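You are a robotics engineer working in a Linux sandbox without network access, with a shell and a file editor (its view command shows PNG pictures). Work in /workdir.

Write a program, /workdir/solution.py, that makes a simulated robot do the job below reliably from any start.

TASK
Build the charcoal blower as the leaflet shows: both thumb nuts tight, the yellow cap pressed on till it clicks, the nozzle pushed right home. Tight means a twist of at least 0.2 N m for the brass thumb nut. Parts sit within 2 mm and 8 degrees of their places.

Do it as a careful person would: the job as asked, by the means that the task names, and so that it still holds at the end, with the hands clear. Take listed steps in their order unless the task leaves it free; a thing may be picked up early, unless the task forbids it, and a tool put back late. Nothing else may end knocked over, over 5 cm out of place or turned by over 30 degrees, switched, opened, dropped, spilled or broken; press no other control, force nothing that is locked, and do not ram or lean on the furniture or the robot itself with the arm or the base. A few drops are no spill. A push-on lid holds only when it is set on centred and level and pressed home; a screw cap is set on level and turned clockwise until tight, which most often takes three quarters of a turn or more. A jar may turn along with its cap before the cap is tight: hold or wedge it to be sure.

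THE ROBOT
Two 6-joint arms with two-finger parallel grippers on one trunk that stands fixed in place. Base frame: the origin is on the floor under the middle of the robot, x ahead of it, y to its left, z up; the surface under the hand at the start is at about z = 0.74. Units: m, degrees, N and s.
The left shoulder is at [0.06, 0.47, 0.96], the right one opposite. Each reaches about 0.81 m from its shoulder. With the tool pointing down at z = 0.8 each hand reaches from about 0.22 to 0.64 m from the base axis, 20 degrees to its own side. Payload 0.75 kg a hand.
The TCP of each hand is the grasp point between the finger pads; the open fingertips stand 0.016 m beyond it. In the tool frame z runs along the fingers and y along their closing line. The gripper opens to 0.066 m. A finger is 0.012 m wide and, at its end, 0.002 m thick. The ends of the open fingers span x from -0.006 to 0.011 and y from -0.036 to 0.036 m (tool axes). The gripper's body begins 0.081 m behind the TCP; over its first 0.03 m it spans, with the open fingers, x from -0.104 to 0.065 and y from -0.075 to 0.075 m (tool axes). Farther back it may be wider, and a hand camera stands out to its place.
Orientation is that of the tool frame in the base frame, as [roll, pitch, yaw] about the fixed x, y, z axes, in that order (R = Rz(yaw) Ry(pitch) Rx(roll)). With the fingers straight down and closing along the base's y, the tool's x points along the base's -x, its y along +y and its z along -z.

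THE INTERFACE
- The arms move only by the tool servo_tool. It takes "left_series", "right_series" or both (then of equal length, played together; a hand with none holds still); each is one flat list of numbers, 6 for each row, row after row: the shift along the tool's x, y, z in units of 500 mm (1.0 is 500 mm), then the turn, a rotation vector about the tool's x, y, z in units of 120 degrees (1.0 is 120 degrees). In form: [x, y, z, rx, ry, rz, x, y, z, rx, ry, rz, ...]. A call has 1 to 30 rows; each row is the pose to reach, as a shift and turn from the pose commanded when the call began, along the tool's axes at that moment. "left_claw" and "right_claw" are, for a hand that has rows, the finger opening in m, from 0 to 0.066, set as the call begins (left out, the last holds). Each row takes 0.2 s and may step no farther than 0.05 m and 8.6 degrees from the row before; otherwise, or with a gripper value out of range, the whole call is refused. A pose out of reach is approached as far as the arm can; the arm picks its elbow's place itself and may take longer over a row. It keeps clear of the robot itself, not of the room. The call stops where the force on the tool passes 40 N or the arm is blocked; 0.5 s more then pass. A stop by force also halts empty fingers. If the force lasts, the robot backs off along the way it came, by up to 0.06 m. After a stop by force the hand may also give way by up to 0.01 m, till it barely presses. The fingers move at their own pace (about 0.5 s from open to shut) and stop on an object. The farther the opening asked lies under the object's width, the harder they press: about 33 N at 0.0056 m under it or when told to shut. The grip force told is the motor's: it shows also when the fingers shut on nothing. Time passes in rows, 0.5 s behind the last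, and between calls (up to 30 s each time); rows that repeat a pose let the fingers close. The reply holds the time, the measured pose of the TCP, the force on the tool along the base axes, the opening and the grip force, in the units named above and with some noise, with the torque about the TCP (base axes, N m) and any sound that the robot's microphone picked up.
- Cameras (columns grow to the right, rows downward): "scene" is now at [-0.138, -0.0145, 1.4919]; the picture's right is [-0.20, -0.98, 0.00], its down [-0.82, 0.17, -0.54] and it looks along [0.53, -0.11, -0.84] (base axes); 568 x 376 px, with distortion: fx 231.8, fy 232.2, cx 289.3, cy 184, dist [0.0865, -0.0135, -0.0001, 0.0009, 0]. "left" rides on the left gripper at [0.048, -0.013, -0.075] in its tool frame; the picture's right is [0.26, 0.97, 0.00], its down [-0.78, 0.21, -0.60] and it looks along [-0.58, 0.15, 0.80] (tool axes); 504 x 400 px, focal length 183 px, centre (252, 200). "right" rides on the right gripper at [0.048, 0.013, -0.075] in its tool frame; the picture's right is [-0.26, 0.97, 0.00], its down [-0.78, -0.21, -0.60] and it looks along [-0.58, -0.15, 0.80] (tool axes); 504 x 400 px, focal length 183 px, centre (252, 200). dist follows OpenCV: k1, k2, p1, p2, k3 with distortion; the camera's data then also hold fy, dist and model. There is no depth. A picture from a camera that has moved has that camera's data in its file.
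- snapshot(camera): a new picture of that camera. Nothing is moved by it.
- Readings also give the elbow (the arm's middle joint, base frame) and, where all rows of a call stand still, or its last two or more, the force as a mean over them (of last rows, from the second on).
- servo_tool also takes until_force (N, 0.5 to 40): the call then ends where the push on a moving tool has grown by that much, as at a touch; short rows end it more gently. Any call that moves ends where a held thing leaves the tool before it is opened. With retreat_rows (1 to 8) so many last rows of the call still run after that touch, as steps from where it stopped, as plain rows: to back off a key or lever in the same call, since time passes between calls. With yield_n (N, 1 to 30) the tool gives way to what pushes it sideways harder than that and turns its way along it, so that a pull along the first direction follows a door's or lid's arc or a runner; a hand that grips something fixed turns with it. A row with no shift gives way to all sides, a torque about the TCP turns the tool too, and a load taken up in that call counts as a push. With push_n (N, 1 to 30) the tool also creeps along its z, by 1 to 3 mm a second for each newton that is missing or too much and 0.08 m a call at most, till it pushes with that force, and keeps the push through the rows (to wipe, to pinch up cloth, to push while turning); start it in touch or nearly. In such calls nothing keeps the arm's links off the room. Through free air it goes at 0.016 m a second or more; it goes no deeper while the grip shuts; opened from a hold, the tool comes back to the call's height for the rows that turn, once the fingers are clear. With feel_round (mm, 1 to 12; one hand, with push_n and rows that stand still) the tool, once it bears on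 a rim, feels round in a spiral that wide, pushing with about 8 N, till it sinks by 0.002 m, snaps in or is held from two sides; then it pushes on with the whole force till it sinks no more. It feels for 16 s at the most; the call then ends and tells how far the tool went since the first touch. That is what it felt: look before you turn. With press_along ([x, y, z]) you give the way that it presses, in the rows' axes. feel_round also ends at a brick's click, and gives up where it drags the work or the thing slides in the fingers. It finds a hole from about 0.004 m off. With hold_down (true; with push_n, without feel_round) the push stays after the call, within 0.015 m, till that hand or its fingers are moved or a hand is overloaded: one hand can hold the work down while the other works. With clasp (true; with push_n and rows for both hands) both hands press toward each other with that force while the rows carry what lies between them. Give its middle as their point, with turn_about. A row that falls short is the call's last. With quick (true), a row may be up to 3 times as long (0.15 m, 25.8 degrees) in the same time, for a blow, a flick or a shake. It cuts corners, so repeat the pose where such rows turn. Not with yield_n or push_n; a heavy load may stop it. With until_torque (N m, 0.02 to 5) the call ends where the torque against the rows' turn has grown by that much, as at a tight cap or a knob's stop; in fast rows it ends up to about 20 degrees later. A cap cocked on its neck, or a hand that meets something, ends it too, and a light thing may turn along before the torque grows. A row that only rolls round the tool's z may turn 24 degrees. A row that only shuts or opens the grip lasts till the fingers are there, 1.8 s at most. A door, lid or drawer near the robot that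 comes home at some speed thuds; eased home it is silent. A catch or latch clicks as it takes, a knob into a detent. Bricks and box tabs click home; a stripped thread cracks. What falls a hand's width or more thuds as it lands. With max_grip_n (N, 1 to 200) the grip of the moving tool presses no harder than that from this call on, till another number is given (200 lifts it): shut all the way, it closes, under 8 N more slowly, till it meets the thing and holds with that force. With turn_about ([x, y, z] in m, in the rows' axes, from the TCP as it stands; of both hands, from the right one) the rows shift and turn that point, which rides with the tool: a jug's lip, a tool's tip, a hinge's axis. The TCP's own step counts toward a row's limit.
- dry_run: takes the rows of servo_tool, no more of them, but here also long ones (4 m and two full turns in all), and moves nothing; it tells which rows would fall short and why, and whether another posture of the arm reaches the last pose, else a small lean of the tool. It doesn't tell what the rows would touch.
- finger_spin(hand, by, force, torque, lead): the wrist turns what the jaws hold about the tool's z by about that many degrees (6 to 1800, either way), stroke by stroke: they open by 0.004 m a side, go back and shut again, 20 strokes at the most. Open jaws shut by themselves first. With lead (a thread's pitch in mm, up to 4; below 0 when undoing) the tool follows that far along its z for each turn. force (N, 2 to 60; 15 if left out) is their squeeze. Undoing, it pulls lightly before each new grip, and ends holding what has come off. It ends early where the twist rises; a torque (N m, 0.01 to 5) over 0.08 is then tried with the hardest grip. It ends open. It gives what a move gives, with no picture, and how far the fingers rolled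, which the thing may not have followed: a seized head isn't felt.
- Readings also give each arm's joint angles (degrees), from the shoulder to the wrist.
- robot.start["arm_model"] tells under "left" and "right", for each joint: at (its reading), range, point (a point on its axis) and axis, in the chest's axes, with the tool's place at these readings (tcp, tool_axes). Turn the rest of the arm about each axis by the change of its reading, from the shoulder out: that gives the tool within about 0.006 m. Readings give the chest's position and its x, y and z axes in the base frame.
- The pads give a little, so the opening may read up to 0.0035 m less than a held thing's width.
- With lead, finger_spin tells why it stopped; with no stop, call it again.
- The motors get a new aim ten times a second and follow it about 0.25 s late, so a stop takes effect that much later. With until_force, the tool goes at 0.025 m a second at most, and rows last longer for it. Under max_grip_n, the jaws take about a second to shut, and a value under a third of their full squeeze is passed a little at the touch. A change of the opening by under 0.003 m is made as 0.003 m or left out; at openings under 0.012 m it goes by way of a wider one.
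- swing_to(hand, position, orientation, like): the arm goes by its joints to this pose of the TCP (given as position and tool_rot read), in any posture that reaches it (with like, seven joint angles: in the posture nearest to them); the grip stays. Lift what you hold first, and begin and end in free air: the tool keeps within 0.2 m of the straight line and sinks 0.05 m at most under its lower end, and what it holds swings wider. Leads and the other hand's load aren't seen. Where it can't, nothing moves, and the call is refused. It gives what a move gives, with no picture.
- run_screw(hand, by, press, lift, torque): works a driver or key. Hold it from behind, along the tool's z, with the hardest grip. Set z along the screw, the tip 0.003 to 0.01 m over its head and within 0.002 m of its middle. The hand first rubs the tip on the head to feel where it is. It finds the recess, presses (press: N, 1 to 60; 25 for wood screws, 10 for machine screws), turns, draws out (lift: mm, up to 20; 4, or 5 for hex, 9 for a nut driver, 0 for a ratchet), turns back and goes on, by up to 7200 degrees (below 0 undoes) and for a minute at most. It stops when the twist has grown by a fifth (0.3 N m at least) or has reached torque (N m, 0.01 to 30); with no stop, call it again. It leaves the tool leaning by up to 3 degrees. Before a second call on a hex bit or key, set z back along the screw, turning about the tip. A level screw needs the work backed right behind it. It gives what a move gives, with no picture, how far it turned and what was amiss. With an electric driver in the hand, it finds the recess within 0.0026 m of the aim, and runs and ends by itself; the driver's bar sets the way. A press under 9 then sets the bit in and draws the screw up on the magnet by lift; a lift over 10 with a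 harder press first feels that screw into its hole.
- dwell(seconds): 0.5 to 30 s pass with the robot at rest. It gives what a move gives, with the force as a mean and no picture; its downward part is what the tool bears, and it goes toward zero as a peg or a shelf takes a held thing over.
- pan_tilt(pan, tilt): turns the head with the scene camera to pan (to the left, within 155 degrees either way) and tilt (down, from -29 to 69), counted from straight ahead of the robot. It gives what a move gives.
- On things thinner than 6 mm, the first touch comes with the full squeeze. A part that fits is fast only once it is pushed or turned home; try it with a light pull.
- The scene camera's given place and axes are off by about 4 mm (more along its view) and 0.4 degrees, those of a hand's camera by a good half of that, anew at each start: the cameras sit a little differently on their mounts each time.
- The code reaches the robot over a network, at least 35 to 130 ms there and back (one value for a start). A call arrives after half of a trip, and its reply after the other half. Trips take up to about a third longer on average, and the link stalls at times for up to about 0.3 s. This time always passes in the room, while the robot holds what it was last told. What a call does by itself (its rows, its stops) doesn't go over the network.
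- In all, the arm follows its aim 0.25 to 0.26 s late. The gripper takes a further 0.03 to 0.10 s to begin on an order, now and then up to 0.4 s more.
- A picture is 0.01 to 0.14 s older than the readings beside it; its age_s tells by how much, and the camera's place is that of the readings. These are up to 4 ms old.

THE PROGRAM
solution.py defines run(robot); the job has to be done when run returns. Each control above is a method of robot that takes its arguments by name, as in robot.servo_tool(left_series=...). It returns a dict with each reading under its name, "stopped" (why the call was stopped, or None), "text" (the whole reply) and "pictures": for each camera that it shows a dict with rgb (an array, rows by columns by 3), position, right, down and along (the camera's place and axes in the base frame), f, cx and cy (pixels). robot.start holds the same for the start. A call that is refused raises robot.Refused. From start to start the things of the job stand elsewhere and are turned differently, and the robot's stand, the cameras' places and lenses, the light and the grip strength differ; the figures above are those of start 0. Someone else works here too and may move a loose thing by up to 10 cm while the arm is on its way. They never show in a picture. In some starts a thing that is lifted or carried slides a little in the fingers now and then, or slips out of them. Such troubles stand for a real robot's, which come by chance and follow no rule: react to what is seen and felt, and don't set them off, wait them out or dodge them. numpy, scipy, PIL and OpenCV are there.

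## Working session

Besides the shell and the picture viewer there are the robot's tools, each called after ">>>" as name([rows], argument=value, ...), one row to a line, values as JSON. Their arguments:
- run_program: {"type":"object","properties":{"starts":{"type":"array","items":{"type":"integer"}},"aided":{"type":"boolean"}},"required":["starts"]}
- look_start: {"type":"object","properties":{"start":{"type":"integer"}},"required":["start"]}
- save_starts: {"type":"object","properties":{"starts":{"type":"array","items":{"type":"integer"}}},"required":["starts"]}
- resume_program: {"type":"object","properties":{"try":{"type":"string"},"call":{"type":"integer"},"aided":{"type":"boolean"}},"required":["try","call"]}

Start 0 reads:
clock: 0.0
left_position: [0.3484, 0.0573, 1.0238]
left_tool_rot: [178.8, -0.8, 179.8]
left_ft_force: [-0.9, -0.1, 0.8]
left_moment: [-0.04, -0.02, 0.01]
left_finger_gap: 0.0661
left_gripper_force: 0.1
left_joint angles: [55.0, 32.6, 0.0, 49.2, 0.0, 99.6, 54.8]
left_elbow: [0.1811, 0.2969, 1.1811]
right_position: [0.3413, -0.2409, 1.0532]
right_tool_rot: [-179.2, -0.9, -179.8]
right_ft_force: [0.8, -0.3, 0.3]
right_moment: [0.0, 0.0, 0.02]
right_finger_gap: 0.0661
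right_gripper_force: 0.1
right_joint angles: [39.1, 1.4, 0.0, 89.7, 0.0, 90.2, 38.9]
right_elbow: [0.1119, -0.428, 1.2581]
chest position: [0.0001, 0.0, 0.96]
chest axes: [[1.0, 0.0004, 0.0], [-0.0004, 1.0, 0.0], [0.0, 0.0, 1.0]]
head pan, tilt: [-11.8, 57.2]
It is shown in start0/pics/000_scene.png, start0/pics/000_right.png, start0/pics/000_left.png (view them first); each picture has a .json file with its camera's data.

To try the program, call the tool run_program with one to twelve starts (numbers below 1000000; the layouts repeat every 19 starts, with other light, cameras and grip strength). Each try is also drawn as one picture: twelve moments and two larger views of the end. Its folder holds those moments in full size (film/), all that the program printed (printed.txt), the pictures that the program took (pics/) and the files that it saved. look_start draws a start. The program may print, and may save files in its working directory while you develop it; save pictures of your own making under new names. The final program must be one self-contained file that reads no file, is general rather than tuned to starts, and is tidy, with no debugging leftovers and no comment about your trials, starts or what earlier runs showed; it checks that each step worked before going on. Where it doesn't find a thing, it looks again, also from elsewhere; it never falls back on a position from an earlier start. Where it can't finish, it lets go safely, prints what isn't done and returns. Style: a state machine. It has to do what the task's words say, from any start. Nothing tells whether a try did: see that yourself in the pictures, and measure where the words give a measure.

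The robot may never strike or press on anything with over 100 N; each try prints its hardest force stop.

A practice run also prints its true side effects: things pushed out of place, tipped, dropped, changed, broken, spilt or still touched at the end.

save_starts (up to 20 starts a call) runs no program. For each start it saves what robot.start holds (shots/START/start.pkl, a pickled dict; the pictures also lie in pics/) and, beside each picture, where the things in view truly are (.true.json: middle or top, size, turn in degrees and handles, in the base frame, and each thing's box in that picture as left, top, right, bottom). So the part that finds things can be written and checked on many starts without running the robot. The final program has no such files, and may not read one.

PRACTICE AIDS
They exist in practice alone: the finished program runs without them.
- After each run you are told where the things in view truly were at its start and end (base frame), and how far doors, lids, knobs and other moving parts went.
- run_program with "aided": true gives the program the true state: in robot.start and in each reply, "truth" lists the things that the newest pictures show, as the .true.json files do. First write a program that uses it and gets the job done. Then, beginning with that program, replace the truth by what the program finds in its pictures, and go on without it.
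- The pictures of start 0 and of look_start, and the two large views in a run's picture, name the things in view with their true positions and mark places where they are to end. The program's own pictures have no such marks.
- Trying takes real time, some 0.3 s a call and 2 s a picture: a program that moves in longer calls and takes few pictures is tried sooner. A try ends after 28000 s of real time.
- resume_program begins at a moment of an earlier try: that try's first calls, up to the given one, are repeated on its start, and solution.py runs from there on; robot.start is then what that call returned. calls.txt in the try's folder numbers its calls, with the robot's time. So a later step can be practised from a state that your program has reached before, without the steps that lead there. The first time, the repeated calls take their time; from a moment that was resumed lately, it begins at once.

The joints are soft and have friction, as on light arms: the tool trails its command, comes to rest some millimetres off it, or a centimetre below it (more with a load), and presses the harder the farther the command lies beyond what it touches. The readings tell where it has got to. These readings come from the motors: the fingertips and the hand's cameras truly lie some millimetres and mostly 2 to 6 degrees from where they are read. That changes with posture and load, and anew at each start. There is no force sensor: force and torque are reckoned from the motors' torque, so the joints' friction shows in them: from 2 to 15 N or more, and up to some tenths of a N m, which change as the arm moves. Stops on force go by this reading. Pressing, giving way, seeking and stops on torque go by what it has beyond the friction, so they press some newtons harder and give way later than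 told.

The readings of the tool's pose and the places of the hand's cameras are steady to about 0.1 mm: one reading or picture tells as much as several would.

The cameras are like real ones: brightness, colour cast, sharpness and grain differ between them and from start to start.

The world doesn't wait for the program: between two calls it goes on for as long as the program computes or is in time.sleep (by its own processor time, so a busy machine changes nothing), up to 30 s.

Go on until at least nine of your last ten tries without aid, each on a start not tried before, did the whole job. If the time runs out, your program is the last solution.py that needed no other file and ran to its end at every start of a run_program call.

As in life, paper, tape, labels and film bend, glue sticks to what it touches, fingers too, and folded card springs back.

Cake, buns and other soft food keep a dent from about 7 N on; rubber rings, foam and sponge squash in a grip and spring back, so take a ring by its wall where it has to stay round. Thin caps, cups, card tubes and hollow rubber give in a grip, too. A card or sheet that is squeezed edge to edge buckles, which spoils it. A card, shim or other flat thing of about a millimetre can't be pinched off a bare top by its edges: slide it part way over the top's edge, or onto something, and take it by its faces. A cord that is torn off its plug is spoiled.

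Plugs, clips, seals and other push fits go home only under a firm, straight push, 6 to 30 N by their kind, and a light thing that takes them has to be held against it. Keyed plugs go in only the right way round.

```bash
cd /workdir; ls -laR . | head -50; for f in start0/pics/*.json; do echo $f; cat $f; echo; done; nproc; free -g; python3 -c "import cv2, numpy, scipy; print(cv2.__version__, numpy.__version__, scipy.__version__)"
```

```text
.:
total 16
drwxr-xr-x  4 agent agent 4096 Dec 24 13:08 .
drwxr-xr-x 22 root  root  4096 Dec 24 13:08 ..
drwxr-xr-x  2 agent agent 4096 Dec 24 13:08 pics
drwxr-xr-x  3 agent agent 4096 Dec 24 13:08 start0

./pics:
total 8
drwxr-xr-x 2 agent agent 4096 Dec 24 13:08 .
drwxr-xr-x 4 agent agent 4096 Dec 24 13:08 ..

./start0:
total 12
drwxr-xr-x 3 agent agent 4096 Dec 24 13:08 .
drwxr-xr-x 4 agent agent 4096 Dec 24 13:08 ..
drwxr-xr-x 2 agent agent 4096 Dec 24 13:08 pics

./start0/pics:
total 988
drwxr-xr-x 2 agent agent   4096 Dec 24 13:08 .
drwxr-xr-x 3 agent agent   4096 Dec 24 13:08 ..
-rw-r--r-- 1 agent agent    195 Jan  1  1970 000_left.json
-rw-r--r-- 1 agent agent 338322 Jan  1  1970 000_left.png
-rw-r--r-- 1 agent agent    198 Jan  1  1970 000_right.json
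-rw-r--r-- 1 agent agent 274677 Jan  1  1970 000_right.png
-rw-r--r-- 1 agent agent    278 Jan  1  1970 000_scene.json
-rw-r--r-- 1 agent agent 369597 Jan  1  1970 000_scene.png
start0/pics/000_left.json
{"position": [0.3022, 0.0442, 1.1001], "right": [-0.2534, 0.9671, 0.0253], "down": [0.7847, 0.1902, 0.59], "along": [0.5658, 0.1693, -0.807], "f": 183.4, "cx": 252.0, "cy": 200.0, "age_s": 0.118}
start0/pics/000_right.json
{"position": [0.2957, -0.2274, 1.128], "right": [0.2522, 0.9676, -0.0155], "down": [0.7863, -0.1956, 0.5862], "along": [0.5641, -0.16, -0.8101], "f": 183.4, "cx": 252.0, "cy": 200.0, "age_s": 0.126}
start0/pics/000_scene.json
{"position": [-0.138, -0.0145, 1.4919], "right": [-0.2042, -0.9789, 0.0], "down": [-0.8227, 0.1716, -0.542], "along": [0.5305, -0.1107, -0.8404], "f": 231.8, "cx": 289.3, "cy": 184.0, "fy": 232.2, "dist": [0.0865, -0.0135, -0.0001, 0.0009, 0], "model": "radial", "age_s": 0.129}
2
               total        used        free      shared  buff/cache   available
Mem:               3           0           3           0           0           3
Swap:              0           0           0
4.12.0 2.3.5 1.16.1
```

View /workdir/start0/pics/000_scene.png

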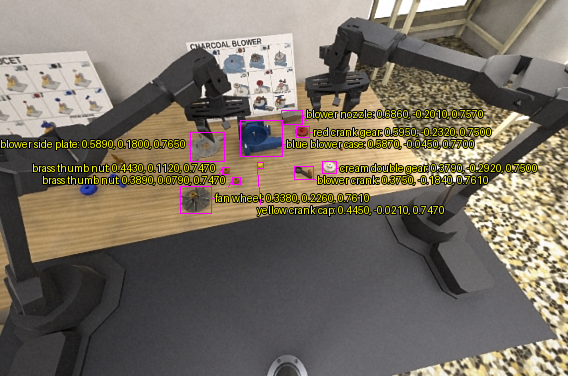

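View /workdir/start0/pics/000_left.png

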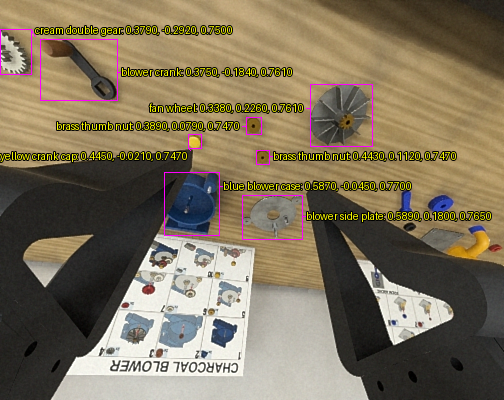

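View /workdir/start0/pics/000_right.png

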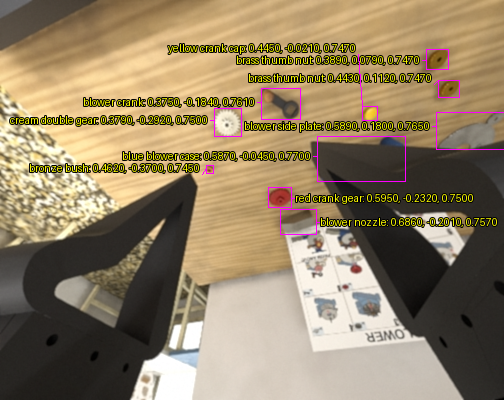

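>>> save_starts(starts=[0,1,2,3,4,5,6,7,8,9,10,11,12,13,14,15,16,17,18])

```text
shots/0: start.pkl, pics/000_scene.true.json, pics/000_right.true.json, pics/000_left.true.json
shots/1: start.pkl, pics/000_scene.true.json, pics/000_right.true.json, pics/000_left.true.json
shots/2: start.pkl, pics/000_scene.true.json, pics/000_right.true.json, pics/000_left.true.json
shots/3: start.pkl, pics/000_scene.true.json, pics/000_right.true.json, pics/000_left.true.json
shots/4: start.pkl, pics/000_scene.true.json, pics/000_right.true.json, pics/000_left.true.json
shots/5: start.pkl, pics/000_scene.true.json, pics/000_right.true.json, pics/000_left.true.json
shots/6: start.pkl, pics/000_scene.true.json, pics/000_right.true.json, pics/000_left.true.json
shots/7: start.pkl, pics/000_scene.true.json, pics/000_right.true.json, pics/000_left.true.json
shots/8: start.pkl, pics/000_scene.true.json, pics/000_right.true.json, pics/000_left.true.json
shots/9: start.pkl, pics/000_scene.true.json, pics/000_right.true.json, pics/000_left.true.json
shots/10: start.pkl, pics/000_scene.true.json, pics/000_right.true.json, pics/000_left.true.json
shots/11: start.pkl, pics/000_scene.true.json, pics/000_right.true.json, pics/000_left.true.json
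shots/12: start.pkl, pics/000_scene.true.json, pics/000_right.true.json, pics/000_left.true.json
shots/13: start.pkl, pics/000_scene.true.json, pics/000_right.true.json, pics/000_left.true.json
shots/14: start.pkl, pics/000_scene.true.json, pics/000_right.true.json, pics/000_left.true.json
shots/15: start.pkl, pics/000_scene.true.json, pics/000_right.true.json, pics/000_left.true.json
shots/16: start.pkl, pics/000_scene.true.json, pics/000_right.true.json, pics/000_left.true.json
shots/17: start.pkl, pics/000_scene.true.json, pics/000_right.true.json, pics/000_left.true.json
shots/18: start.pkl, pics/000_scene.true.json, pics/000_right.true.json, pics/000_left.true.json
```

>>> look_start(start=1)

```text
clock: 0.0
left_position: [0.2783, 0.0813, 1.0697]
left_tool_rot: [178.9, -0.6, 179.8]
left_ft_force: [0.5, -0.2, -0.9]
left_moment: [0.01, 0.03, -0.01]
left_finger_gap: 0.066
left_gripper_force: 0.1
left_joint angles: [60.7, 18.9, 0.0, 62.6, 0.0, 99.8, 60.4]
left_elbow: [0.1349, 0.3359, 1.2249]
right_position: [0.3137, -0.1629, 1.0423]
right_tool_rot: [-179.2, -0.8, -179.8]
right_ft_force: [0.6, -0.4, 0.0]
right_moment: [0.02, -0.02, -0.01]
right_finger_gap: 0.066
right_gripper_force: 0.1
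right_joint angles: [50.4, 8.3, 0.0, 82.8, 0.1, 90.0, 50.1]
right_elbow: [0.1248, -0.391, 1.2481]
chest position: [-0.0, 0.0, 0.96]
chest axes: [[1.0, 0.0, 0.0], [0.0, 1.0, 0.0], [0.0, 0.0, 1.0]]
head pan, tilt: [-1.4, 56.4]
pictures: runs/002_start1/pics/000_scene.png, runs/002_start1/pics/000_right.png, runs/002_start1/pics/000_left.png
```

```bash
cd /workdir; ls -R shots/0 runs; cat shots/0/pics/000_scene.true.json; echo; cat shots/0/pics/000_right.true.json; python3 -c "
import pickle
s=pickle.load(open('shots/0/start.pkl','rb'))
for k,v in s.items():
    if k=='pictures':
        for c,p in v.items(): print(c,{a:(b if a!='rgb' else b.shape) for a,b in p.items()})
    else: print(k,repr(v))
"
```

```text
runs:
002_start1

runs/002_start1:
pics

runs/002_start1/pics:
000_left.json
000_left.png
000_right.json
000_right.png
000_scene.json
000_scene.png

shots/0:
pics
start.pkl

shots/0/pics:
000_left.json
000_left.png
000_left.true.json
000_right.json
000_right.png
000_right.true.json
000_scene.json
000_scene.png
000_scene.true.json
{"time_s": 0.0, "things": [{"name": "bronze bush", "centre": [0.462, -0.37, 0.745], "size": [0.016, 0.016, 0.01], "yaw": -42.0, "tilt": 0, "foot_top_z": [0.74, 0.75]}, {"name": "fan wheel", "centre": [0.338, 0.226, 0.761], "size": [0.1, 0.1, 0.042], "yaw": 71.0, "tilt": 0, "foot_top_z": [0.74, 0.782], "box": [180, 186, 211, 213]}, {"name": "blower side plate", "centre": [0.589, 0.18, 0.765], "size": [0.135, 0.132, 0.05], "yaw": -90.0, "tilt": 0, "foot_top_z": [0.74, 0.79], "box": [190, 132, 224, 161]}, {"name": "cream double gear", "centre": [0.379, -0.292, 0.75], "size": [0.051, 0.051, 0.021], "yaw": 47.0, "tilt": 0, "foot_top_z": [0.74, 0.761], "box": [322, 161, 336, 173]}, {"name": "red crank gear", "centre": [0.595, -0.232, 0.75], "size":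 [0.06, 0.06, 0.021], "yaw": -54.0, "tilt": 0, "foot_top_z": [0.74, 0.761], "box": [296, 126, 309, 137]}, {"name": "blower crank", "centre": [0.375, -0.184, 0.761], "size": [0.08, 0.031, 0.043], "yaw": -137.0, "tilt": 0, "foot_top_z": [0.74, 0.783], "box": [294, 166, 313, 179]}, {"name": "blower nozzle", "centre": [0.686, -0.201, 0.757], "size": [0.088, 0.044, 0.035], "yaw": -80.0, "tilt": 0, "foot_top_z": [0.74, 0.775], "box": [281, 110, 302, 124]}, {"name": "brass thumb nut", "centre": [0.389, 0.079, 0.747], "size": [0.025, 0.025, 0.015], "yaw": -101.0, "tilt": 0, "foot_top_z": [0.74, 0.755], "box": [232, 177, 240, 184]}, {"name": "brass thumb nut", "centre": [0.443, 0.112, 0.747], "size": [0.025, 0.025, 0.015], "yaw": -70.0, "tilt": 0, "foot_top_z": [0.74, 0.755], "box": [222, 167, 229, 174]}, {"name": "yellow crank cap", "centre": [0.445, -0.021, 0.747], "size": [0.022, 0.022, 0.015], "yaw": 111.0, "tilt": 0, "foot_top_z": [0.74, 0.755], "box": [257, 162, 263, 168]}, {"name": "blue blower case", "centre": [0.587, -0.045, 0.77], "size": [0.17, 0.158, 0.06], "yaw": -90.0, "tilt": 0, "foot_top_z": [0.74, 0.8], "box": [240, 120, 282, 156]}]}
{"time_s": 0.0, "things": [{"name": "bronze bush", "centre": [0.462, -0.37, 0.745], "size": [0.016, 0.016, 0.01], "yaw": -42.0, "tilt": 0, "foot_top_z": [0.74, 0.75], "box": [206, 165, 213, 173]}, {"name": "fan wheel", "centre": [0.338, 0.226, 0.761], "size": [0.1, 0.1, 0.042], "yaw": 71.0, "tilt": 0, "foot_top_z": [0.74, 0.782]}, {"name": "blower side plate", "centre": [0.589, 0.18, 0.765], "size": [0.135, 0.132, 0.05], "yaw": -90.0, "tilt": 0, "foot_top_z": [0.74, 0.79], "box": [436, 112, 504, 149]}, {"name": "cream double gear", "centre": [0.379, -0.292, 0.75], "size": [0.051, 0.051, 0.021], "yaw": 47.0, "tilt": 0, "foot_top_z": [0.74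, 0.761], "box": [214, 108, 241, 136]}, {"name": "red crank gear", "centre": [0.595, -0.232, 0.75], "size": [0.06, 0.06, 0.021], "yaw": -54.0, "tilt": 0, "foot_top_z": [0.74, 0.761], "box": [268, 187, 291, 207]}, {"name": "blower crank", "centre": [0.375, -0.184, 0.761], "size": [0.08, 0.031, 0.043], "yaw": -137.0, "tilt": 0, "foot_top_z": [0.74, 0.783], "box": [261, 88, 300, 119]}, {"name": "blower nozzle", "centre": [0.686, -0.201, 0.757], "size": [0.088, 0.044, 0.035], "yaw": -80.0, "tilt": 0, "foot_top_z": [0.74, 0.775], "box": [280, 209, 316, 234]}, {"name": "brass thumb nut", "centre": [0.389, 0.079, 0.747], "size": [0.025, 0.025, 0.015], "yaw": -101.0, "tilt": 0, "foot_top_z": [0.74, 0.755], "box": [426, 49, 448, 69]}, {"name": "brass thumb nut", "centre": [0.443, 0.112, 0.747], "size": [0.025, 0.025, 0.015], "yaw": -70.0, "tilt": 0, "foot_top_z": [0.74, 0.755], "box": [438, 80, 459, 97]}, {"name": "yellow crank cap", "centre": [0.445, -0.021, 0.747], "size": [0.022, 0.022, 0.015], "yaw": 111.0, "tilt": 0, "foot_top_z": [0.74, 0.755], "box": [362, 106, 377, 120]}, {"name": "blue blower case", "centre": [0.587, -0.045, 0.77], "size": [0.17, 0.158, 0.06], "yaw": -90.0, "tilt": 0, "foot_top_z": [0.74, 0.8], "box": [317, 136, 405, 181]}]}stopped None
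text 'clock: 0.0\nleft_position: [0.3484, 0.0573, 1.0238]\nleft_tool_rot: [178.8, -0.8, 179.8]\nleft_ft_force: [-0.9, -0.1, 0.8]\nleft_moment: [-0.04, -0.02, 0.01]\nleft_finger_gap: 0.0661\nleft_gripper_force: 0.1\nleft_joint angles: [55.0, 32.6, 0.0, 49.2, 0.0, 99.6, 54.8]\nleft_elbow: [0.1811, 0.2969, 1.1811]\nright_position: [0.3413, -0.2409, 1.0532]\nright_tool_rot: [-179.2, -0.9, -179.8]\nright_ft_force: [0.8, -0.3, 0.3]\nright_moment: [0.0, 0.0, 0.02]\nright_finger_gap: 0.0661\nright_gripper_force: 0.1\nright_joint angles: [39.1, 1.4, 0.0, 89.7, 0.0, 90.2, 38.9]\nright_elbow: [0.1119, -0.428, 1.2581]\nchest position: [0.0001, 0.0, 0.96]\nchest axes: [[1.0, 0.0004, 0.0], [-0.0004, 1.0, 0.0], [0.0, 0.0, 1.0]]\nhead pan, tilt: [-11.8, 57.2]'
clock 0.0
left_position [0.3484, 0.0573, 1.0238]
left_tool_rot [178.8, -0.8, 179.8]
left_ft_force [-0.9, -0.1, 0.8]
left_moment [-0.04, -0.02, 0.01]
left_finger_gap 0.0661
left_gripper_force 0.1
left_joint angles [55.0, 32.6, 0.0, 49.2, 0.0, 99.6, 54.8]
left_elbow [0.1811, 0.2969, 1.1811]
right_position [0.3413, -0.2409, 1.0532]
right_tool_rot [-179.2, -0.9, -179.8]
right_ft_force [0.8, -0.3, 0.3]
right_moment [0.0, 0.0, 0.02]
right_finger_gap 0.0661
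right_gripper_force 0.1
right_joint angles [39.1, 1.4, 0.0, 89.7, 0.0, 90.2, 38.9]
right_elbow [0.1119, -0.428, 1.2581]
chest position [0.0001, 0.0, 0.96]
chest axes [[1.0, 0.0004, 0.0], [-0.0004, 1.0, 0.0], [0.0, 0.0, 1.0]]
head pan, tilt [-11.8, 57.2]
scene {'position': array([-0.138 , -0.0145,  1.4919]), 'right': array([-0.2042, -0.9789,  0.    ]), 'down': array([-0.8227,  0.1716, -0.542 ]), 'along': array([ 0.5305, -0.1107, -0.8404]), 'f': 231.8, 'cx': 289.3, 'cy': 184.0, 'fy': 232.2, 'dist': array([ 0.0865, -0.0135, -0.0001,  0.0009,  0.    ]), 'model': 'radial', 'age_s': 0.129, 'rgb': (376, 568, 3)}
right {'position': array([ 0.2957, -0.2274,  1.128 ]), 'right': array([ 0.2522,  0.9676, -0.0155]), 'down': array([ 0.7863, -0.1956,  0.5862]), 'along': array([ 0.5641, -0.16  , -0.8101]), 'f': 183.4, 'cx': 252.0, 'cy': 200.0, 'age_s': 0.126, 'rgb': (400, 504, 3)}
left {'position': array([0.3022, 0.0442, 1.1001]), 'right': array([-0.2534,  0.9671,  0.0253]), 'down': array([0.7847, 0.1902, 0.59  ]), 'along': array([ 0.5658,  0.1693, -0.807 ]), 'f': 183.4, 'cx': 252.0, 'cy': 200.0, 'age_s': 0.118, 'rgb': (400, 504, 3)}
arm_model {'left': {'at': [55.04, 32.57, 0.0, 49.23, 0.03, 99.64, 54.81], 'range': [[-175.0, 175.0], [-104.0, 70.0], [0.0, 0.0], [2.0, 178.0], [-175.0, 175.0], [-105.0, 126.0], [-175.0, 175.0]], 'point': [[0.06, 0.47, -0.0481], [0.06, 0.47, 0.0], [0.06, 0.47, 0.0], [0.1813, 0.2965, 0.2208], [0.2948, 0.1343, 0.2493], [0.3515, 0.0532, 0.2635], [0.3499, 0.0553, 0.1588]], 'axis': [[0.0, 0.0, -1.0], [0.8195, 0.5731, 0.0], [0.0, 0.0, 0.0], [0.8195, 0.5731, 0.0], [-0.5672, 0.8111, -0.1426], [0.8196, 0.573, -0.0005], [0.0149, -0.0204, 0.9997]], 'slides': [False, False, False, False, False, False, False], 'tcp': [0.3486, 0.0572, 0.0638], 'tool_axes': [[-0.9999, 0.0031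, 0.0142], [0.0034, 0.9998, 0.0203], [-0.0141, 0.0204, -0.9997]]}, 'right': {'at': [39.13, 1.43, 0.0, 89.66, 0.02, 90.17, 38.9], 'range': [[-175.0, 175.0], [-104.0, 70.0], [0.0, 0.0], [2.0, 178.0], [-175.0, 175.0], [-105.0, 126.0], [-175.0, 175.0]], 'point': [[0.06, -0.47, -0.048], [0.06, -0.47, 0.0], [0.06, -0.47, 0.0], [0.112, -0.4277, 0.2984], [0.2671, -0.3015, 0.2946], [0.3447, -0.2384, 0.2927], [0.3429, -0.2398, 0.188]], 'axis': [[0.0, 0.0, 1.0], [-0.6311, 0.7757, 0.0], [0.0, 0.0, 0.0], [-0.6311, 0.7757, 0.0], [0.7756, 0.631, -0.0191], [-0.6311, 0.7757, 0.0003], [-0.0173, -0.0137, -0.9998]], 'slides': [False, False, False, False, False, False, False], 'tcp': [0.3413, -0.2411, 0.093], 'tool_axes': [[-0.9999, -0.003, 0.0165], [-0.0033, 0.9999, -0.0136], [-0.0165, -0.0137, -0.9998]]}}
```

View /workdir/runs/002_start1/pics/000_scene.png

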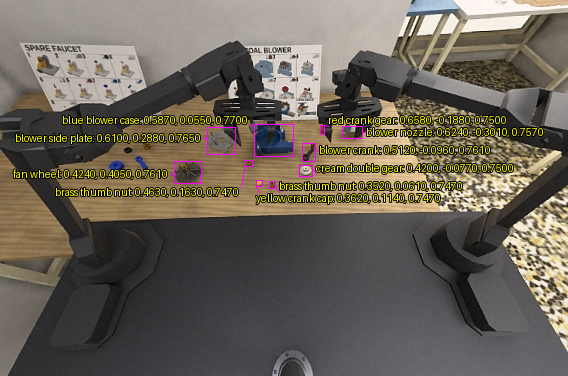

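```bash
cd /workdir; mkdir -p dev viz; python3 -c "
import json,glob
import numpy as np
allt={}
for s in range(19):
    d={}
    for c in ['scene','left','right']:
        t=json.load(open(f'shots/{s}/pics/000_{c}.true.json'))
        for th in t['things']:
            key=(th['name'],tuple(th['centre']))
            d[key]=th
    print('--',s)
    for k,th in d.items():
        print('   ',th['name'],th['centre'],th['yaw'],th['tilt'],{a:b for a,b in th.items() if a not in ('name','centre','yaw','tilt','size','box')} if s==0 else th['foot_top_z'])
" | head -260
python3 -c "
import cv2,numpy as np
ims=[cv2.imread(f'shots/{s}/pics/000_scene.png') for s in range(19)]
print([i.shape for i in ims])
cv2.imwrite('viz/scenes_a.png',np.vstack([np.hstack(ims[r*3:r*3+3]) for r in range(3)]))
cv2.imwrite('viz/scenes_b.png',np.vstack([np.hstack(ims[9+r*3:9+r*3+3]) for r in range(3)]))
"
```

```text
-- 0
    bronze bush [0.462, -0.37, 0.745] -42.0 0 {'foot_top_z': [0.74, 0.75]}
    fan wheel [0.338, 0.226, 0.761] 71.0 0 {'foot_top_z': [0.74, 0.782]}
    blower side plate [0.589, 0.18, 0.765] -90.0 0 {'foot_top_z': [0.74, 0.79]}
    cream double gear [0.379, -0.292, 0.75] 47.0 0 {'foot_top_z': [0.74, 0.761]}
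    red crank gear [0.595, -0.232, 0.75] -54.0 0 {'foot_top_z': [0.74, 0.761]}
    blower crank [0.375, -0.184, 0.761] -137.0 0 {'foot_top_z': [0.74, 0.783]}
    blower nozzle [0.686, -0.201, 0.757] -80.0 0 {'foot_top_z': [0.74, 0.775]}
    brass thumb nut [0.389, 0.079, 0.747] -101.0 0 {'foot_top_z': [0.74, 0.755]}
    brass thumb nut [0.443, 0.112, 0.747] -70.0 0 {'foot_top_z': [0.74, 0.755]}
    yellow crank cap [0.445, -0.021, 0.747] 111.0 0 {'foot_top_z': [0.74, 0.755]}
    blue blower case [0.587, -0.045, 0.77] -90.0 0 {'foot_top_z': [0.74, 0.8]}
-- 1
    bronze bush [0.412, -0.152, 0.745] 142.0 0 [0.74, 0.75]
    fan wheel [0.424, 0.405, 0.761] -17.0 0 [0.74, 0.782]
    blower side plate [0.61, 0.288, 0.765] -32.0 0 [0.74, 0.79]
    cream double gear [0.42, -0.077, 0.75] 87.0 0 [0.74, 0.761]
    red crank gear [0.658, -0.188, 0.75] -102.0 0 [0.74, 0.761]
    blower crank [0.512, -0.096, 0.761] -38.0 0 [0.74, 0.783]
    blower nozzle [0.624, -0.301, 0.757] 87.0 0 [0.74, 0.775]
    brass thumb nut [0.463, 0.163, 0.747] -33.0 0 [0.74, 0.755]
    brass thumb nut [0.352, 0.061, 0.747] -23.0 0 [0.74, 0.755]
    yellow crank cap [0.362, 0.114, 0.747] 161.0 0 [0.74, 0.755]
    blue blower case [0.587, 0.055, 0.77] -90.0 0 [0.74, 0.8]
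-- 2
    bronze bush [0.429, 0.118, 0.745] -61.0 0 [0.74, 0.75]
    fan wheel [0.552, 0.271, 0.761] 41.0 0 [0.74, 0.782]
    blower side plate [0.749, 0.294, 0.765] 143.0 0 [0.74, 0.79]
    cream double gear [0.446, -0.178, 0.75] -80.0 0 [0.74, 0.761]
    red crank gear [0.296, -0.154, 0.75] -137.0 0 [0.74, 0.761]
    blower crank [0.608, -0.243, 0.761] -27.0 0 [0.74, 0.783]
    blower nozzle [0.488, -0.37, 0.757] -64.0 0 [0.74, 0.775]
    brass thumb nut [0.378, 0.082, 0.747] 15.0 0 [0.74, 0.755]
    brass thumb nut [0.472, -0.089, 0.747] 19.0 0 [0.74, 0.755]
    yellow crank cap [0.472, -0.238, 0.747] 172.0 0 [0.74, 0.755]
    blue blower case [0.587, -0.045, 0.77] -90.0 0 [0.74, 0.8]
-- 3
    bronze bush [0.466, -0.41, 0.745] 83.0 0 [0.74, 0.75]
    fan wheel [0.463, 0.023, 0.761] 100.0 0 [0.74, 0.782]
    blower side plate [0.702, 0.195, 0.765] -22.0 0 [0.74, 0.79]
    cream double gear [0.491, -0.325, 0.75] 57.0 0 [0.74, 0.761]
    red crank gear [0.764, -0.43, 0.75] 11.0 0 [0.74, 0.761]
    blower crank [0.295, -0.325, 0.761] 49.0 0 [0.74, 0.783]
    blower nozzle [0.631, -0.429, 0.757] 56.0 0 [0.74, 0.775]
    brass thumb nut [0.327, -0.009, 0.747] -91.0 0 [0.74, 0.755]
    brass thumb nut [0.335, -0.144, 0.747] -165.0 0 [0.74, 0.755]
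    yellow crank cap [0.403, -0.208, 0.747] 164.0 0 [0.74, 0.755]
    blue blower case [0.587, -0.145, 0.77] -90.0 0 [0.74, 0.8]
-- 4
    bronze bush [0.46, -0.002, 0.745] -36.0 0 [0.74, 0.75]
    fan wheel [0.314, 0.143, 0.761] 163.0 0 [0.74, 0.782]
    blower side plate [0.565, 0.286, 0.765] -6.0 0 [0.74, 0.79]
    cream double gear [0.583, -0.361, 0.75] -1.0 0 [0.74, 0.761]
    red crank gear [0.397, -0.271, 0.75] -152.0 0 [0.74, 0.761]
    blower crank [0.631, -0.213, 0.761] 99.0 0 [0.74, 0.783]
    blower nozzle [0.52, -0.268, 0.757] -144.0 0 [0.74, 0.775]
    brass thumb nut [0.515, 0.119, 0.747] -80.0 0 [0.74, 0.755]
    brass thumb nut [0.342, -0.075, 0.747] -32.0 0 [0.74, 0.755]
    yellow crank cap [0.462, -0.055, 0.747] 88.0 0 [0.74, 0.755]
    blue blower case [0.587, -0.045, 0.77] -90.0 0 [0.74, 0.8]
-- 5
    bronze bush [0.57, -0.092, 0.745] 54.0 0 [0.74, 0.75]
    fan wheel [0.426, 0.246, 0.761] -30.0 0 [0.74, 0.782]
    blower side plate [0.61, 0.324, 0.765] 10.0 0 [0.74, 0.79]
    cream double gear [0.337, 0.095, 0.75] -6.0 0 [0.74, 0.761]
    red crank gear [0.641, -0.104, 0.75] 28.0 0 [0.74, 0.761]
    blower crank [0.396, -0.128, 0.761] -36.0 0 [0.74, 0.783]
    blower nozzle [0.574, -0.299, 0.757] 143.0 0 [0.74, 0.775]
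    brass thumb nut [0.544, 0.208, 0.747] 59.0 0 [0.74, 0.755]
    brass thumb nut [0.433, 0.065, 0.747] -64.0 0 [0.74, 0.755]
    yellow crank cap [0.426, -0.014, 0.747] -153.0 0 [0.74, 0.755]
    blue blower case [0.587, 0.055, 0.77] -90.0 0 [0.74, 0.8]
-- 6
    bronze bush [0.614, -0.203, 0.745] 137.0 0 [0.74, 0.75]
    fan wheel [0.431, 0.202, 0.761] 63.0 0 [0.74, 0.782]
    blower side plate [0.634, 0.318, 0.765] 169.0 0 [0.74, 0.79]
    cream double gear [0.546, -0.19, 0.75] 19.0 0 [0.74, 0.761]
    red crank gear [0.279, -0.288, 0.75] 39.0 0 [0.74, 0.761]
    blower crank [0.312, -0.159, 0.761] 167.0 0 [0.74, 0.783]
    blower nozzle [0.618, -0.33, 0.757] 31.0 0 [0.74, 0.775]
    brass thumb nut [0.344, 0.072, 0.747] 87.0 0 [0.74, 0.755]
    brass thumb nut [0.415, 0.084, 0.747] 106.0 0 [0.74, 0.755]
    yellow crank cap [0.465, -0.146, 0.747] -33.0 0 [0.74, 0.755]
    blue blower case [0.587, -0.045, 0.77] -90.0 0 [0.74, 0.8]
-- 7
    bronze bush [0.425, 0.067, 0.745] -165.0 0 [0.74, 0.75]
    fan wheel [0.322, 0.206, 0.761] 29.0 0 [0.74, 0.782]
    blower side plate [0.675, 0.372, 0.765] -135.0 0 [0.74, 0.79]
    cream double gear [0.354, -0.021, 0.75] -170.0 0 [0.74, 0.761]
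    red crank gear [0.643, -0.354, 0.75] -146.0 0 [0.74, 0.761]
    blower crank [0.515, -0.274, 0.761] -35.0 0 [0.74, 0.783]
    blower nozzle [0.507, -0.19, 0.757] 173.0 0 [0.74, 0.775]
    brass thumb nut [0.475, 0.155, 0.747] 39.0 0 [0.74, 0.755]
    brass thumb nut [0.534, 0.156, 0.747] -28.0 0 [0.74, 0.755]
    yellow crank cap [0.413, -0.133, 0.747] -131.0 0 [0.74, 0.755]
    blue blower case [0.587, 0.005, 0.77] -90.0 0 [0.74, 0.8]
-- 8
    bronze bush [0.686, -0.231, 0.745] -90.0 0 [0.74, 0.75]
    fan wheel [0.437, 0.357, 0.761] 96.0 0 [0.74, 0.782]
    blower side plate [0.62, 0.309, 0.765] -16.0 0 [0.74, 0.79]
    cream double gear [0.482, -0.067, 0.75] -157.0 0 [0.74, 0.761]
    red crank gear [0.465, -0.26, 0.75] -109.0 0 [0.74, 0.761]
    blower crank [0.302, -0.008, 0.761] -19.0 0 [0.74, 0.783]
    blower nozzle [0.587, -0.135, 0.757] -121.0 0 [0.74, 0.775]
    brass thumb nut [0.382, 0.184, 0.747] -30.0 0 [0.74, 0.755]
    brass thumb nut [0.45, 0.111, 0.747] -69.0 0 [0.74, 0.755]
    yellow crank cap [0.407, 0.039, 0.747] 88.0 0 [0.74, 0.755]
    blue blower case [0.587, 0.105, 0.77] -90.0 0 [0.74, 0.8]
-- 9
    bronze bush [0.433, -0.078, 0.745] 11.0 0 [0.74, 0.75]
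    fan wheel [0.33, 0.324, 0.761] -176.0 0 [0.74, 0.782]
    blower side plate [0.573, 0.332, 0.765] -73.0 0 [0.74, 0.79]
    cream double gear [0.563, -0.252, 0.75] 105.0 0 [0.74, 0.761]
    red crank gear [0.372, 0.028, 0.75] -98.0 0 [0.74, 0.761]
    blower crank [0.59, -0.06, 0.761] 23.0 0 [0.74, 0.783]
    blower nozzle [0.464, -0.18, 0.757] 113.0 0 [0.74, 0.775]
    brass thumb nut [0.445, 0.203, 0.747] -41.0 0 [0.74, 0.755]
    brass thumb nut [0.37, 0.21, 0.747] 68.0 0 [0.74, 0.755]
    yellow crank cap [0.419, 0.118, 0.747] 86.0 0 [0.74, 0.755]
    blue blower case [0.587, 0.105, 0.77] -90.0 0 [0.74, 0.8]
    blower leaflet [0.829, 0.1, 0.873] -90.0 0 [0.74, 1.005]
-- 10
    bronze bush [0.449, 0.227, 0.745] 169.0 0 [0.74, 0.75]
    fan wheel [0.358, 0.256, 0.761] 83.0 0 [0.74, 0.782]
    blower side plate [0.581, 0.224, 0.765] 70.0 0 [0.74, 0.79]
    cream double gear [0.366, -0.127, 0.75] 84.0 0 [0.74, 0.761]
    red crank gear [0.399, -0.215, 0.75] 44.0 0 [0.74, 0.761]
    blower crank [0.45, -0.02, 0.761] 74.0 0 [0.74, 0.783]
    blower nozzle [0.584, -0.233, 0.757] 59.0 0 [0.74, 0.775]
    brass thumb nut [0.447, 0.058, 0.747] 59.0 0 [0.74, 0.755]
    brass thumb nut [0.454, 0.141, 0.747] 29.0 0 [0.74, 0.755]
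    yellow crank cap [0.462, -0.115, 0.747] 91.0 0 [0.74, 0.755]
    blue blower case [0.587, -0.045, 0.77] -90.0 0 [0.74, 0.8]
-- 11
    bronze bush [0.454, 0.012, 0.745] -171.0 0 [0.74, 0.75]
    fan wheel [0.389, 0.229, 0.761] -60.0 0 [0.74, 0.782]
    blower side plate [0.571, 0.379, 0.765] 83.0 0 [0.74, 0.79]
    cream double gear [0.564, -0.094, 0.75] -149.0 0 [0.74, 0.761]
    red crank gear [0.45, -0.338, 0.75] -49.0 0 [0.74, 0.761]
    blower crank [0.401, -0.215, 0.761] 98.0 0 [0.74, 0.783]
    blower nozzle [0.628, -0.244, 0.757] 50.0 0 [0.74, 0.775]
    brass thumb nut [0.504, 0.212, 0.747] 158.0 0 [0.74, 0.755]
    brass thumb nut [0.476, 0.075, 0.747] -87.0 0 [0.74, 0.755]
    yellow crank cap [0.46, 0.121, 0.747] -23.0 0 [0.74, 0.755]
    blue blower case [0.587, 0.055, 0.77] -90.0 0 [0.74, 0.8]
-- 12
    bronze bush [0.413, -0.135, 0.745] 35.0 0 [0.74, 0.75]
    fan wheel [0.417, 0.247, 0.761] -106.0 0 [0.74, 0.782]
    blower side plate [0.622, 0.321, 0.765] -50.0 0 [0.74, 0.79]
    cream double gear [0.363, 0.053, 0.75] 92.0 0 [0.74, 0.761]
    red crank gear [0.506, -0.313, 0.75] -161.0 0 [0.74, 0.761]
    blower crank [0.602, -0.173, 0.761] -55.0 0 [0.74, 0.783]
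    blower nozzle [0.651, -0.353, 0.757] 3.0 0 [0.74, 0.775]
    brass thumb nut [0.432, 0.128, 0.747] -100.0 0 [0.74, 0.755]
    brass thumb nut [0.461, -0.053, 0.747] -132.0 0 [0.74, 0.755]
    yellow crank cap [0.51, -0.139, 0.747] 93.0 0 [0.74, 0.755]
    blue blower case [0.587, 0.005, 0.77] -90.0 0 [0.74, 0.8]
-- 13
    bronze bush [0.461, -0.238, 0.745] -63.0 0 [0.74, 0.75]
    fan wheel [0.39, 0.351, 0.761] -63.0 0 [0.74, 0.782]
    blower side plate [0.58, 0.332, 0.765] 83.0 0 [0.74, 0.79]
    cream double gear [0.463, 0.098, 0.75] 178.0 0 [0.74, 0.761]
    red crank gear [0.466, -0.165, 0.75] 110.0 0 [0.74, 0.761]
    blower crank [0.586, -0.276, 0.761] 98.0 0 [0.74, 0.783]
    blower nozzle [0.594, -0.125, 0.757] -141.0 0 [0.74, 0.775]
    brass thumb nut [0.434, 0.182, 0.747] -58.0 0 [0.74, 0.755]
    brass thumb nut [0.492, 0.223, 0.747] -24.0 0 [0.74, 0.755]
    yellow crank cap [0.377, -0.045, 0.747] 175.0 0 [0.74, 0.755]
    blue blower case [0.587, 0.055, 0.77] -90.0 0 [0.74, 0.8]
-- 14
    bronze bush [0.361, 0.112, 0.745] 92.0 0 [0.74, 0.75]
    fan wheel [0.32, 0.214, 0.761] -133.0 0 [0.74, 0.782]
    blower side plate [0.592, 0.31, 0.765] -18.0 0 [0.74, 0.79]
    cream double gear [0.522, -0.368, 0.75] 94.0 0 [0.74, 0.761]
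    red crank gear [0.287, -0.112, 0.75] 175.0 0 [0.74, 0.761]
    blower crank [0.766, -0.278, 0.761] 7.0 0 [0.74, 0.783]
    blower nozzle [0.65, -0.293, 0.757] 127.0 0 [0.74, 0.775]
    brass thumb nut [0.412, 0.011, 0.747] 41.0 0 [0.74, 0.755]
    brass thumb nut [0.324, 0.017, 0.747] -146.0 0 [0.74, 0.755]
    yellow crank cap [0.434, -0.104, 0.747] -103.0 0 [0.74, 0.755]
    blue blower case [0.587, -0.045, 0.77] -90.0 0 [0.74, 0.8]
    blue faucet lever [0.478, 0.502, 0.746] -140.0 0 [0.74, 0.752]
-- 15
    bronze bush [0.476, -0.293, 0.745] -140.0 0 [0.74, 0.75]
    fan wheel [0.504, 0.239, 0.761] -146.0 0 [0.74, 0.782]
    blower side plate [0.668, 0.257, 0.765] 8.0 0 [0.74, 0.79]
    cream double gear [0.358, -0.229, 0.75] -92.0 0 [0.74, 0.761]
    red crank gear [0.318, -0.11, 0.75] 113.0 0 [0.74, 0.761]
    blower crank [0.538, -0.372, 0.761] -131.0 0 [0.74, 0.783]
    blower nozzle [0.623, -0.227, 0.757] -110.0 0 [0.74, 0.775]
    brass thumb nut [0.408, 0.079, 0.747] 116.0 0 [0.74, 0.755]
    brass thumb nut [0.525, 0.105, 0.747] -169.0 0 [0.74, 0.755]
    yellow crank cap [0.45, -0.033, 0.747] 148.0 0 [0.74, 0.755]
    blue blower case [0.587, -0.045, 0.77] -90.0 0 [0.74, 0.8]
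-- 16
    bronze bush [0.469, 0.099, 0.745] 71.0 0 [0.74, 0.75]
    fan wheel [0.459, 0.257, 0.761] 83.0 0 [0.74, 0.782]
    blower side plate [0.642, 0.231, 0.765] -99.0 0 [0.74, 0.79]
    cream double gear [0.443, -0.258, 0.75] -172.0 0 [0.74, 0.761]
    red crank gear [0.432, -0.01, 0.75] 122.0 0 [0.74, 0.761]
    blower crank [0.487, -0.115, 0.761] -45.0 0 [0.74, 0.783]
    blower nozzle [0.567, -0.271, 0.757] -131.0 0 [0.74, 0.775]
    brass thumb nut [0.402, 0.117, 0.747] -62.0 0 [0.74, 0.755]
    brass thumb nut [0.299, 0.11, 0.747] 66.0 0 [0.74, 0.755]
    yellow crank cap [0.357, 0.015, 0.747] -7.0 0 [0.74, 0.755]
    blue blower case [0.587, 0.055, 0.77] -90.0 0 [0.74, 0.8]
-- 17
    bronze bush [0.499, -0.38, 0.745] 30.0 0 [0.74, 0.75]
    fan wheel [0.334, 0.09, 0.761] 74.0 0 [0.74, 0.782]
    blower side plate [0.603, 0.322, 0.765] 140.0 0 [0.74, 0.79]
    cream double gear [0.458, -0.103, 0.75] -3.0 0 [0.74, 0.761]
    red crank gear [0.297, -0.234, 0.75] -73.0 0 [0.74, 0.761]
    blower crank [0.589, -0.253, 0.761] -146.0 0 [0.74, 0.783]
    blower nozzle [0.584, -0.356, 0.757] 94.0 0 [0.74, 0.775]
    brass thumb nut [0.595, 0.157, 0.747] -9.0 0 [0.74, 0.755]
    brass thumb nut [0.437, 0.07, 0.747] -22.0 0 [0.74, 0.755]
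    yellow crank cap [0.395, -0.092, 0.747] -176.0 0 [0.74, 0.755]
    blue blower case [0.587, -0.045, 0.77] -90.0 0 [0.74, 0.8]
-- 18
    bronze bush [0.545, -0.389, 0.745] 66.0 0 [0.74, 0.75]
    fan wheel [0.505, 0.241, 0.761] -65.0 0 [0.74, 0.782]
    blower side plate [0.709, 0.245, 0.765] 73.0 0 [0.74, 0.79]
    cream double gear [0.586, -0.281, 0.75] 91.0 0 [0.74, 0.761]
    red crank gear [0.413, -0.194, 0.75] -59.0 0 [0.74, 0.761]
    blower crank [0.415, 0.007, 0.761] 81.0 0 [0.74, 0.783]
    blower nozzle [0.532, -0.215, 0.757] -179.0 0 [0.74, 0.775]
    brass thumb nut [0.447, 0.143, 0.747] -107.0 0 [0.74, 0.755]
    brass thumb nut [0.463, -0.077, 0.747] 32.0 0 [0.74, 0.755]
    yellow crank cap [0.313, -0.032, 0.747] -158.0 0 [0.74, 0.755]
    blue blower case [0.587, -0.045, 0.77] -90.0 0 [0.74, 0.8]
    blower leaflet [0.8, -0.154, 0.873] -90.0 0 [0.74, 1.005]
[(376, 568, 3), (376, 568, 3), (376, 568, 3), (376, 568, 3), (376, 568, 3), (376, 568, 3), (376, 568, 3), (376, 568, 3), (376, 568, 3), (376, 568, 3), (376, 568, 3), (376, 568, 3), (376, 568, 3), (376, 568, 3), (376, 568, 3), (376, 568, 3), (376, 568, 3), (376, 568, 3), (376, 568, 3)]
```

View /workdir/viz/scenes_a.png

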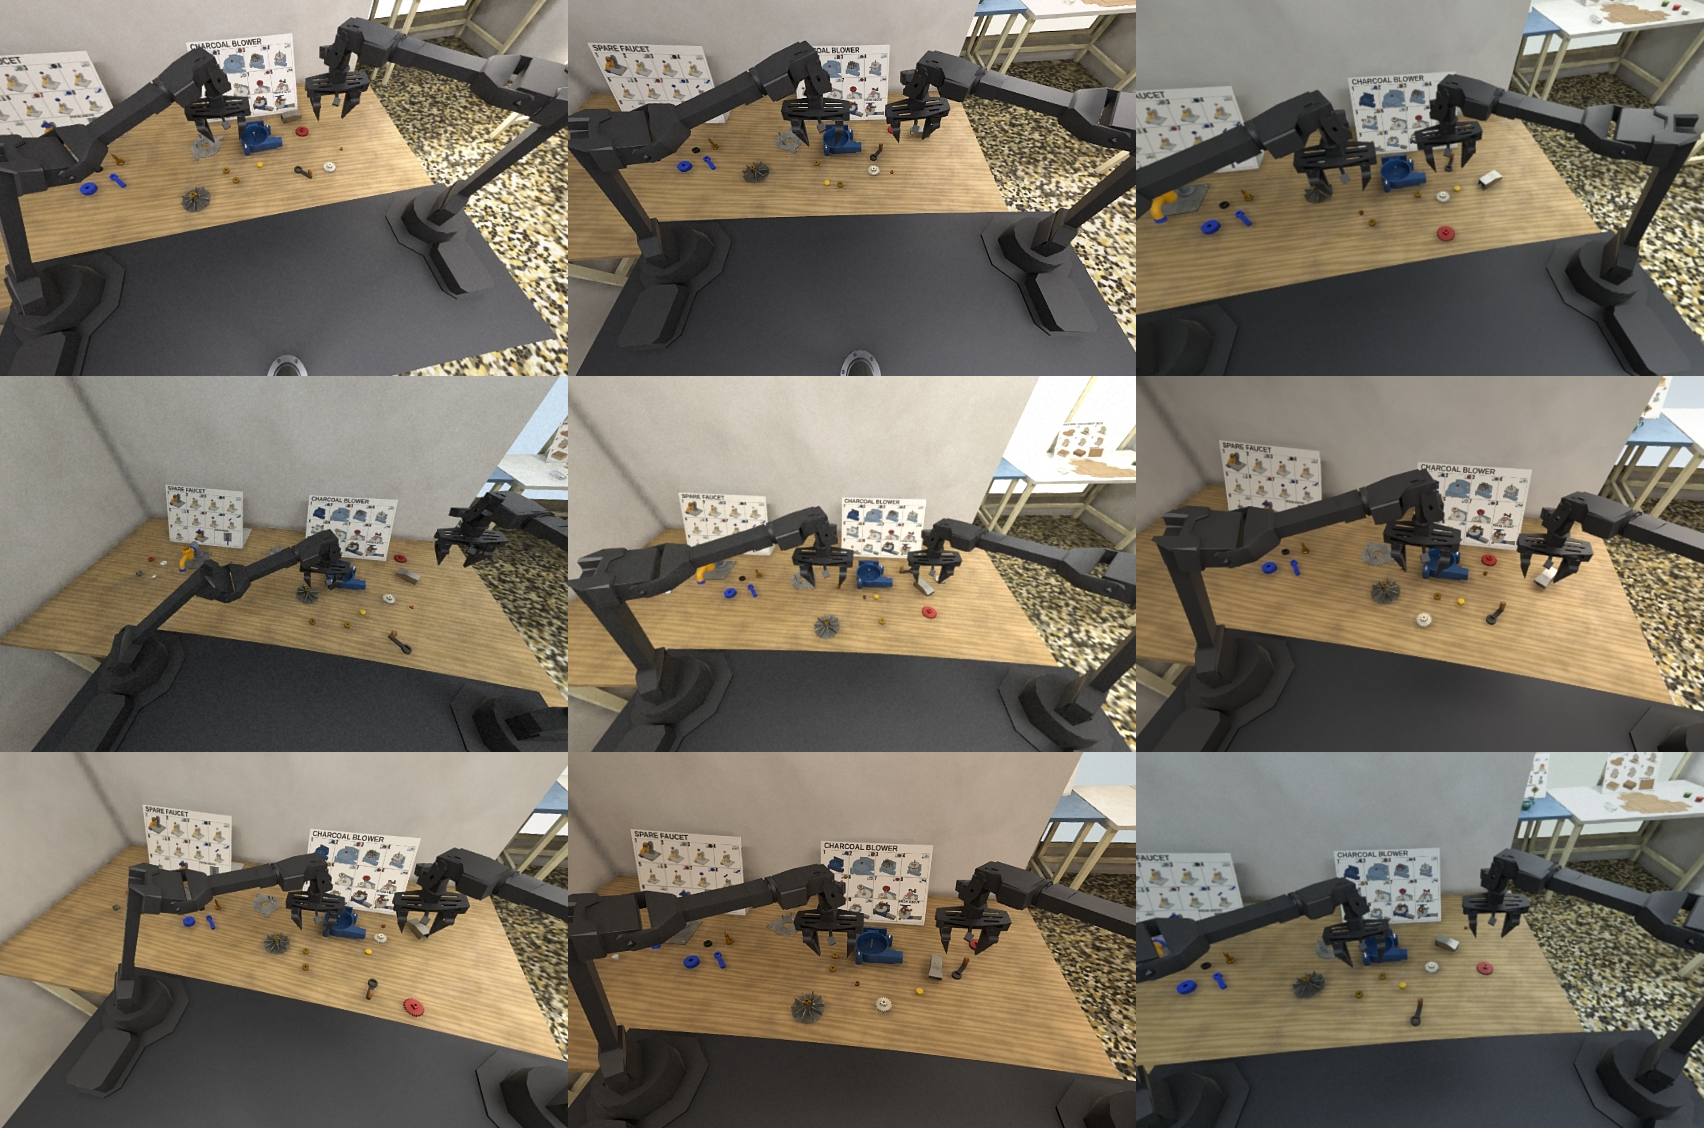

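```bash
cd /workdir; cat > solution.py <<'EOF'
import numpy as np, cv2, pickle, time
from scipy.spatial.transform import Rotation as Rot
def rpy(v): return Rot.from_euler('xyz', v, degrees=True).as_matrix()
def torpy(R): return Rot.from_matrix(R).as_euler('xyz', degrees=True).tolist()
DOWN=np.diag([-1.,1,-1])
def Rz(a): return Rot.from_euler('z',a,degrees=True).as_matrix()
def Ry(a): return Rot.from_euler('y',a,degrees=True).as_matrix()
def run(robot):
    print([m for m in dir(robot) if not m.startswith('_')])
    def show(r):
        print({k:v for k,v in r.items() if k not in('pictures','text','truth')}, list(r.get('pictures',{})))
    t=time.time()
    r=robot.servo_tool(right_series=[0,0,0,0,0,0]*2); show(r); print(r['text']); print(time.time()-t)
    r=robot.swing_to(hand='left',position=[0.35,0.35,1.05],orientation=[180,0,180]); show(r); print(r['text'])
    for (x,y,z,p) in [(0.62,-0.06,0.93,-50),(0.68,-0.12,0.97,-60),(0.68,0.0,0.97,-60),(0.68,0.0,0.89,-60),(0.68,-0.12,0.89,-60),(0.66,-0.12,0.85,-50),(0.66,0.0,0.86,-50)]:
        try:
            r=robot.swing_to(hand='right',position=[x,y,z],orientation=torpy(Ry(p)@DOWN)); show(r)
        except robot.Refused as e:
            print('refused',e); continue
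        r=robot.snapshot(camera='right'); print(r['text'])
    robot.snapshot(camera='scene')
EOF
python3 - <<'EOF'
import json
for s in [0]:
    pass
EOF
```

```text
(no output)
```

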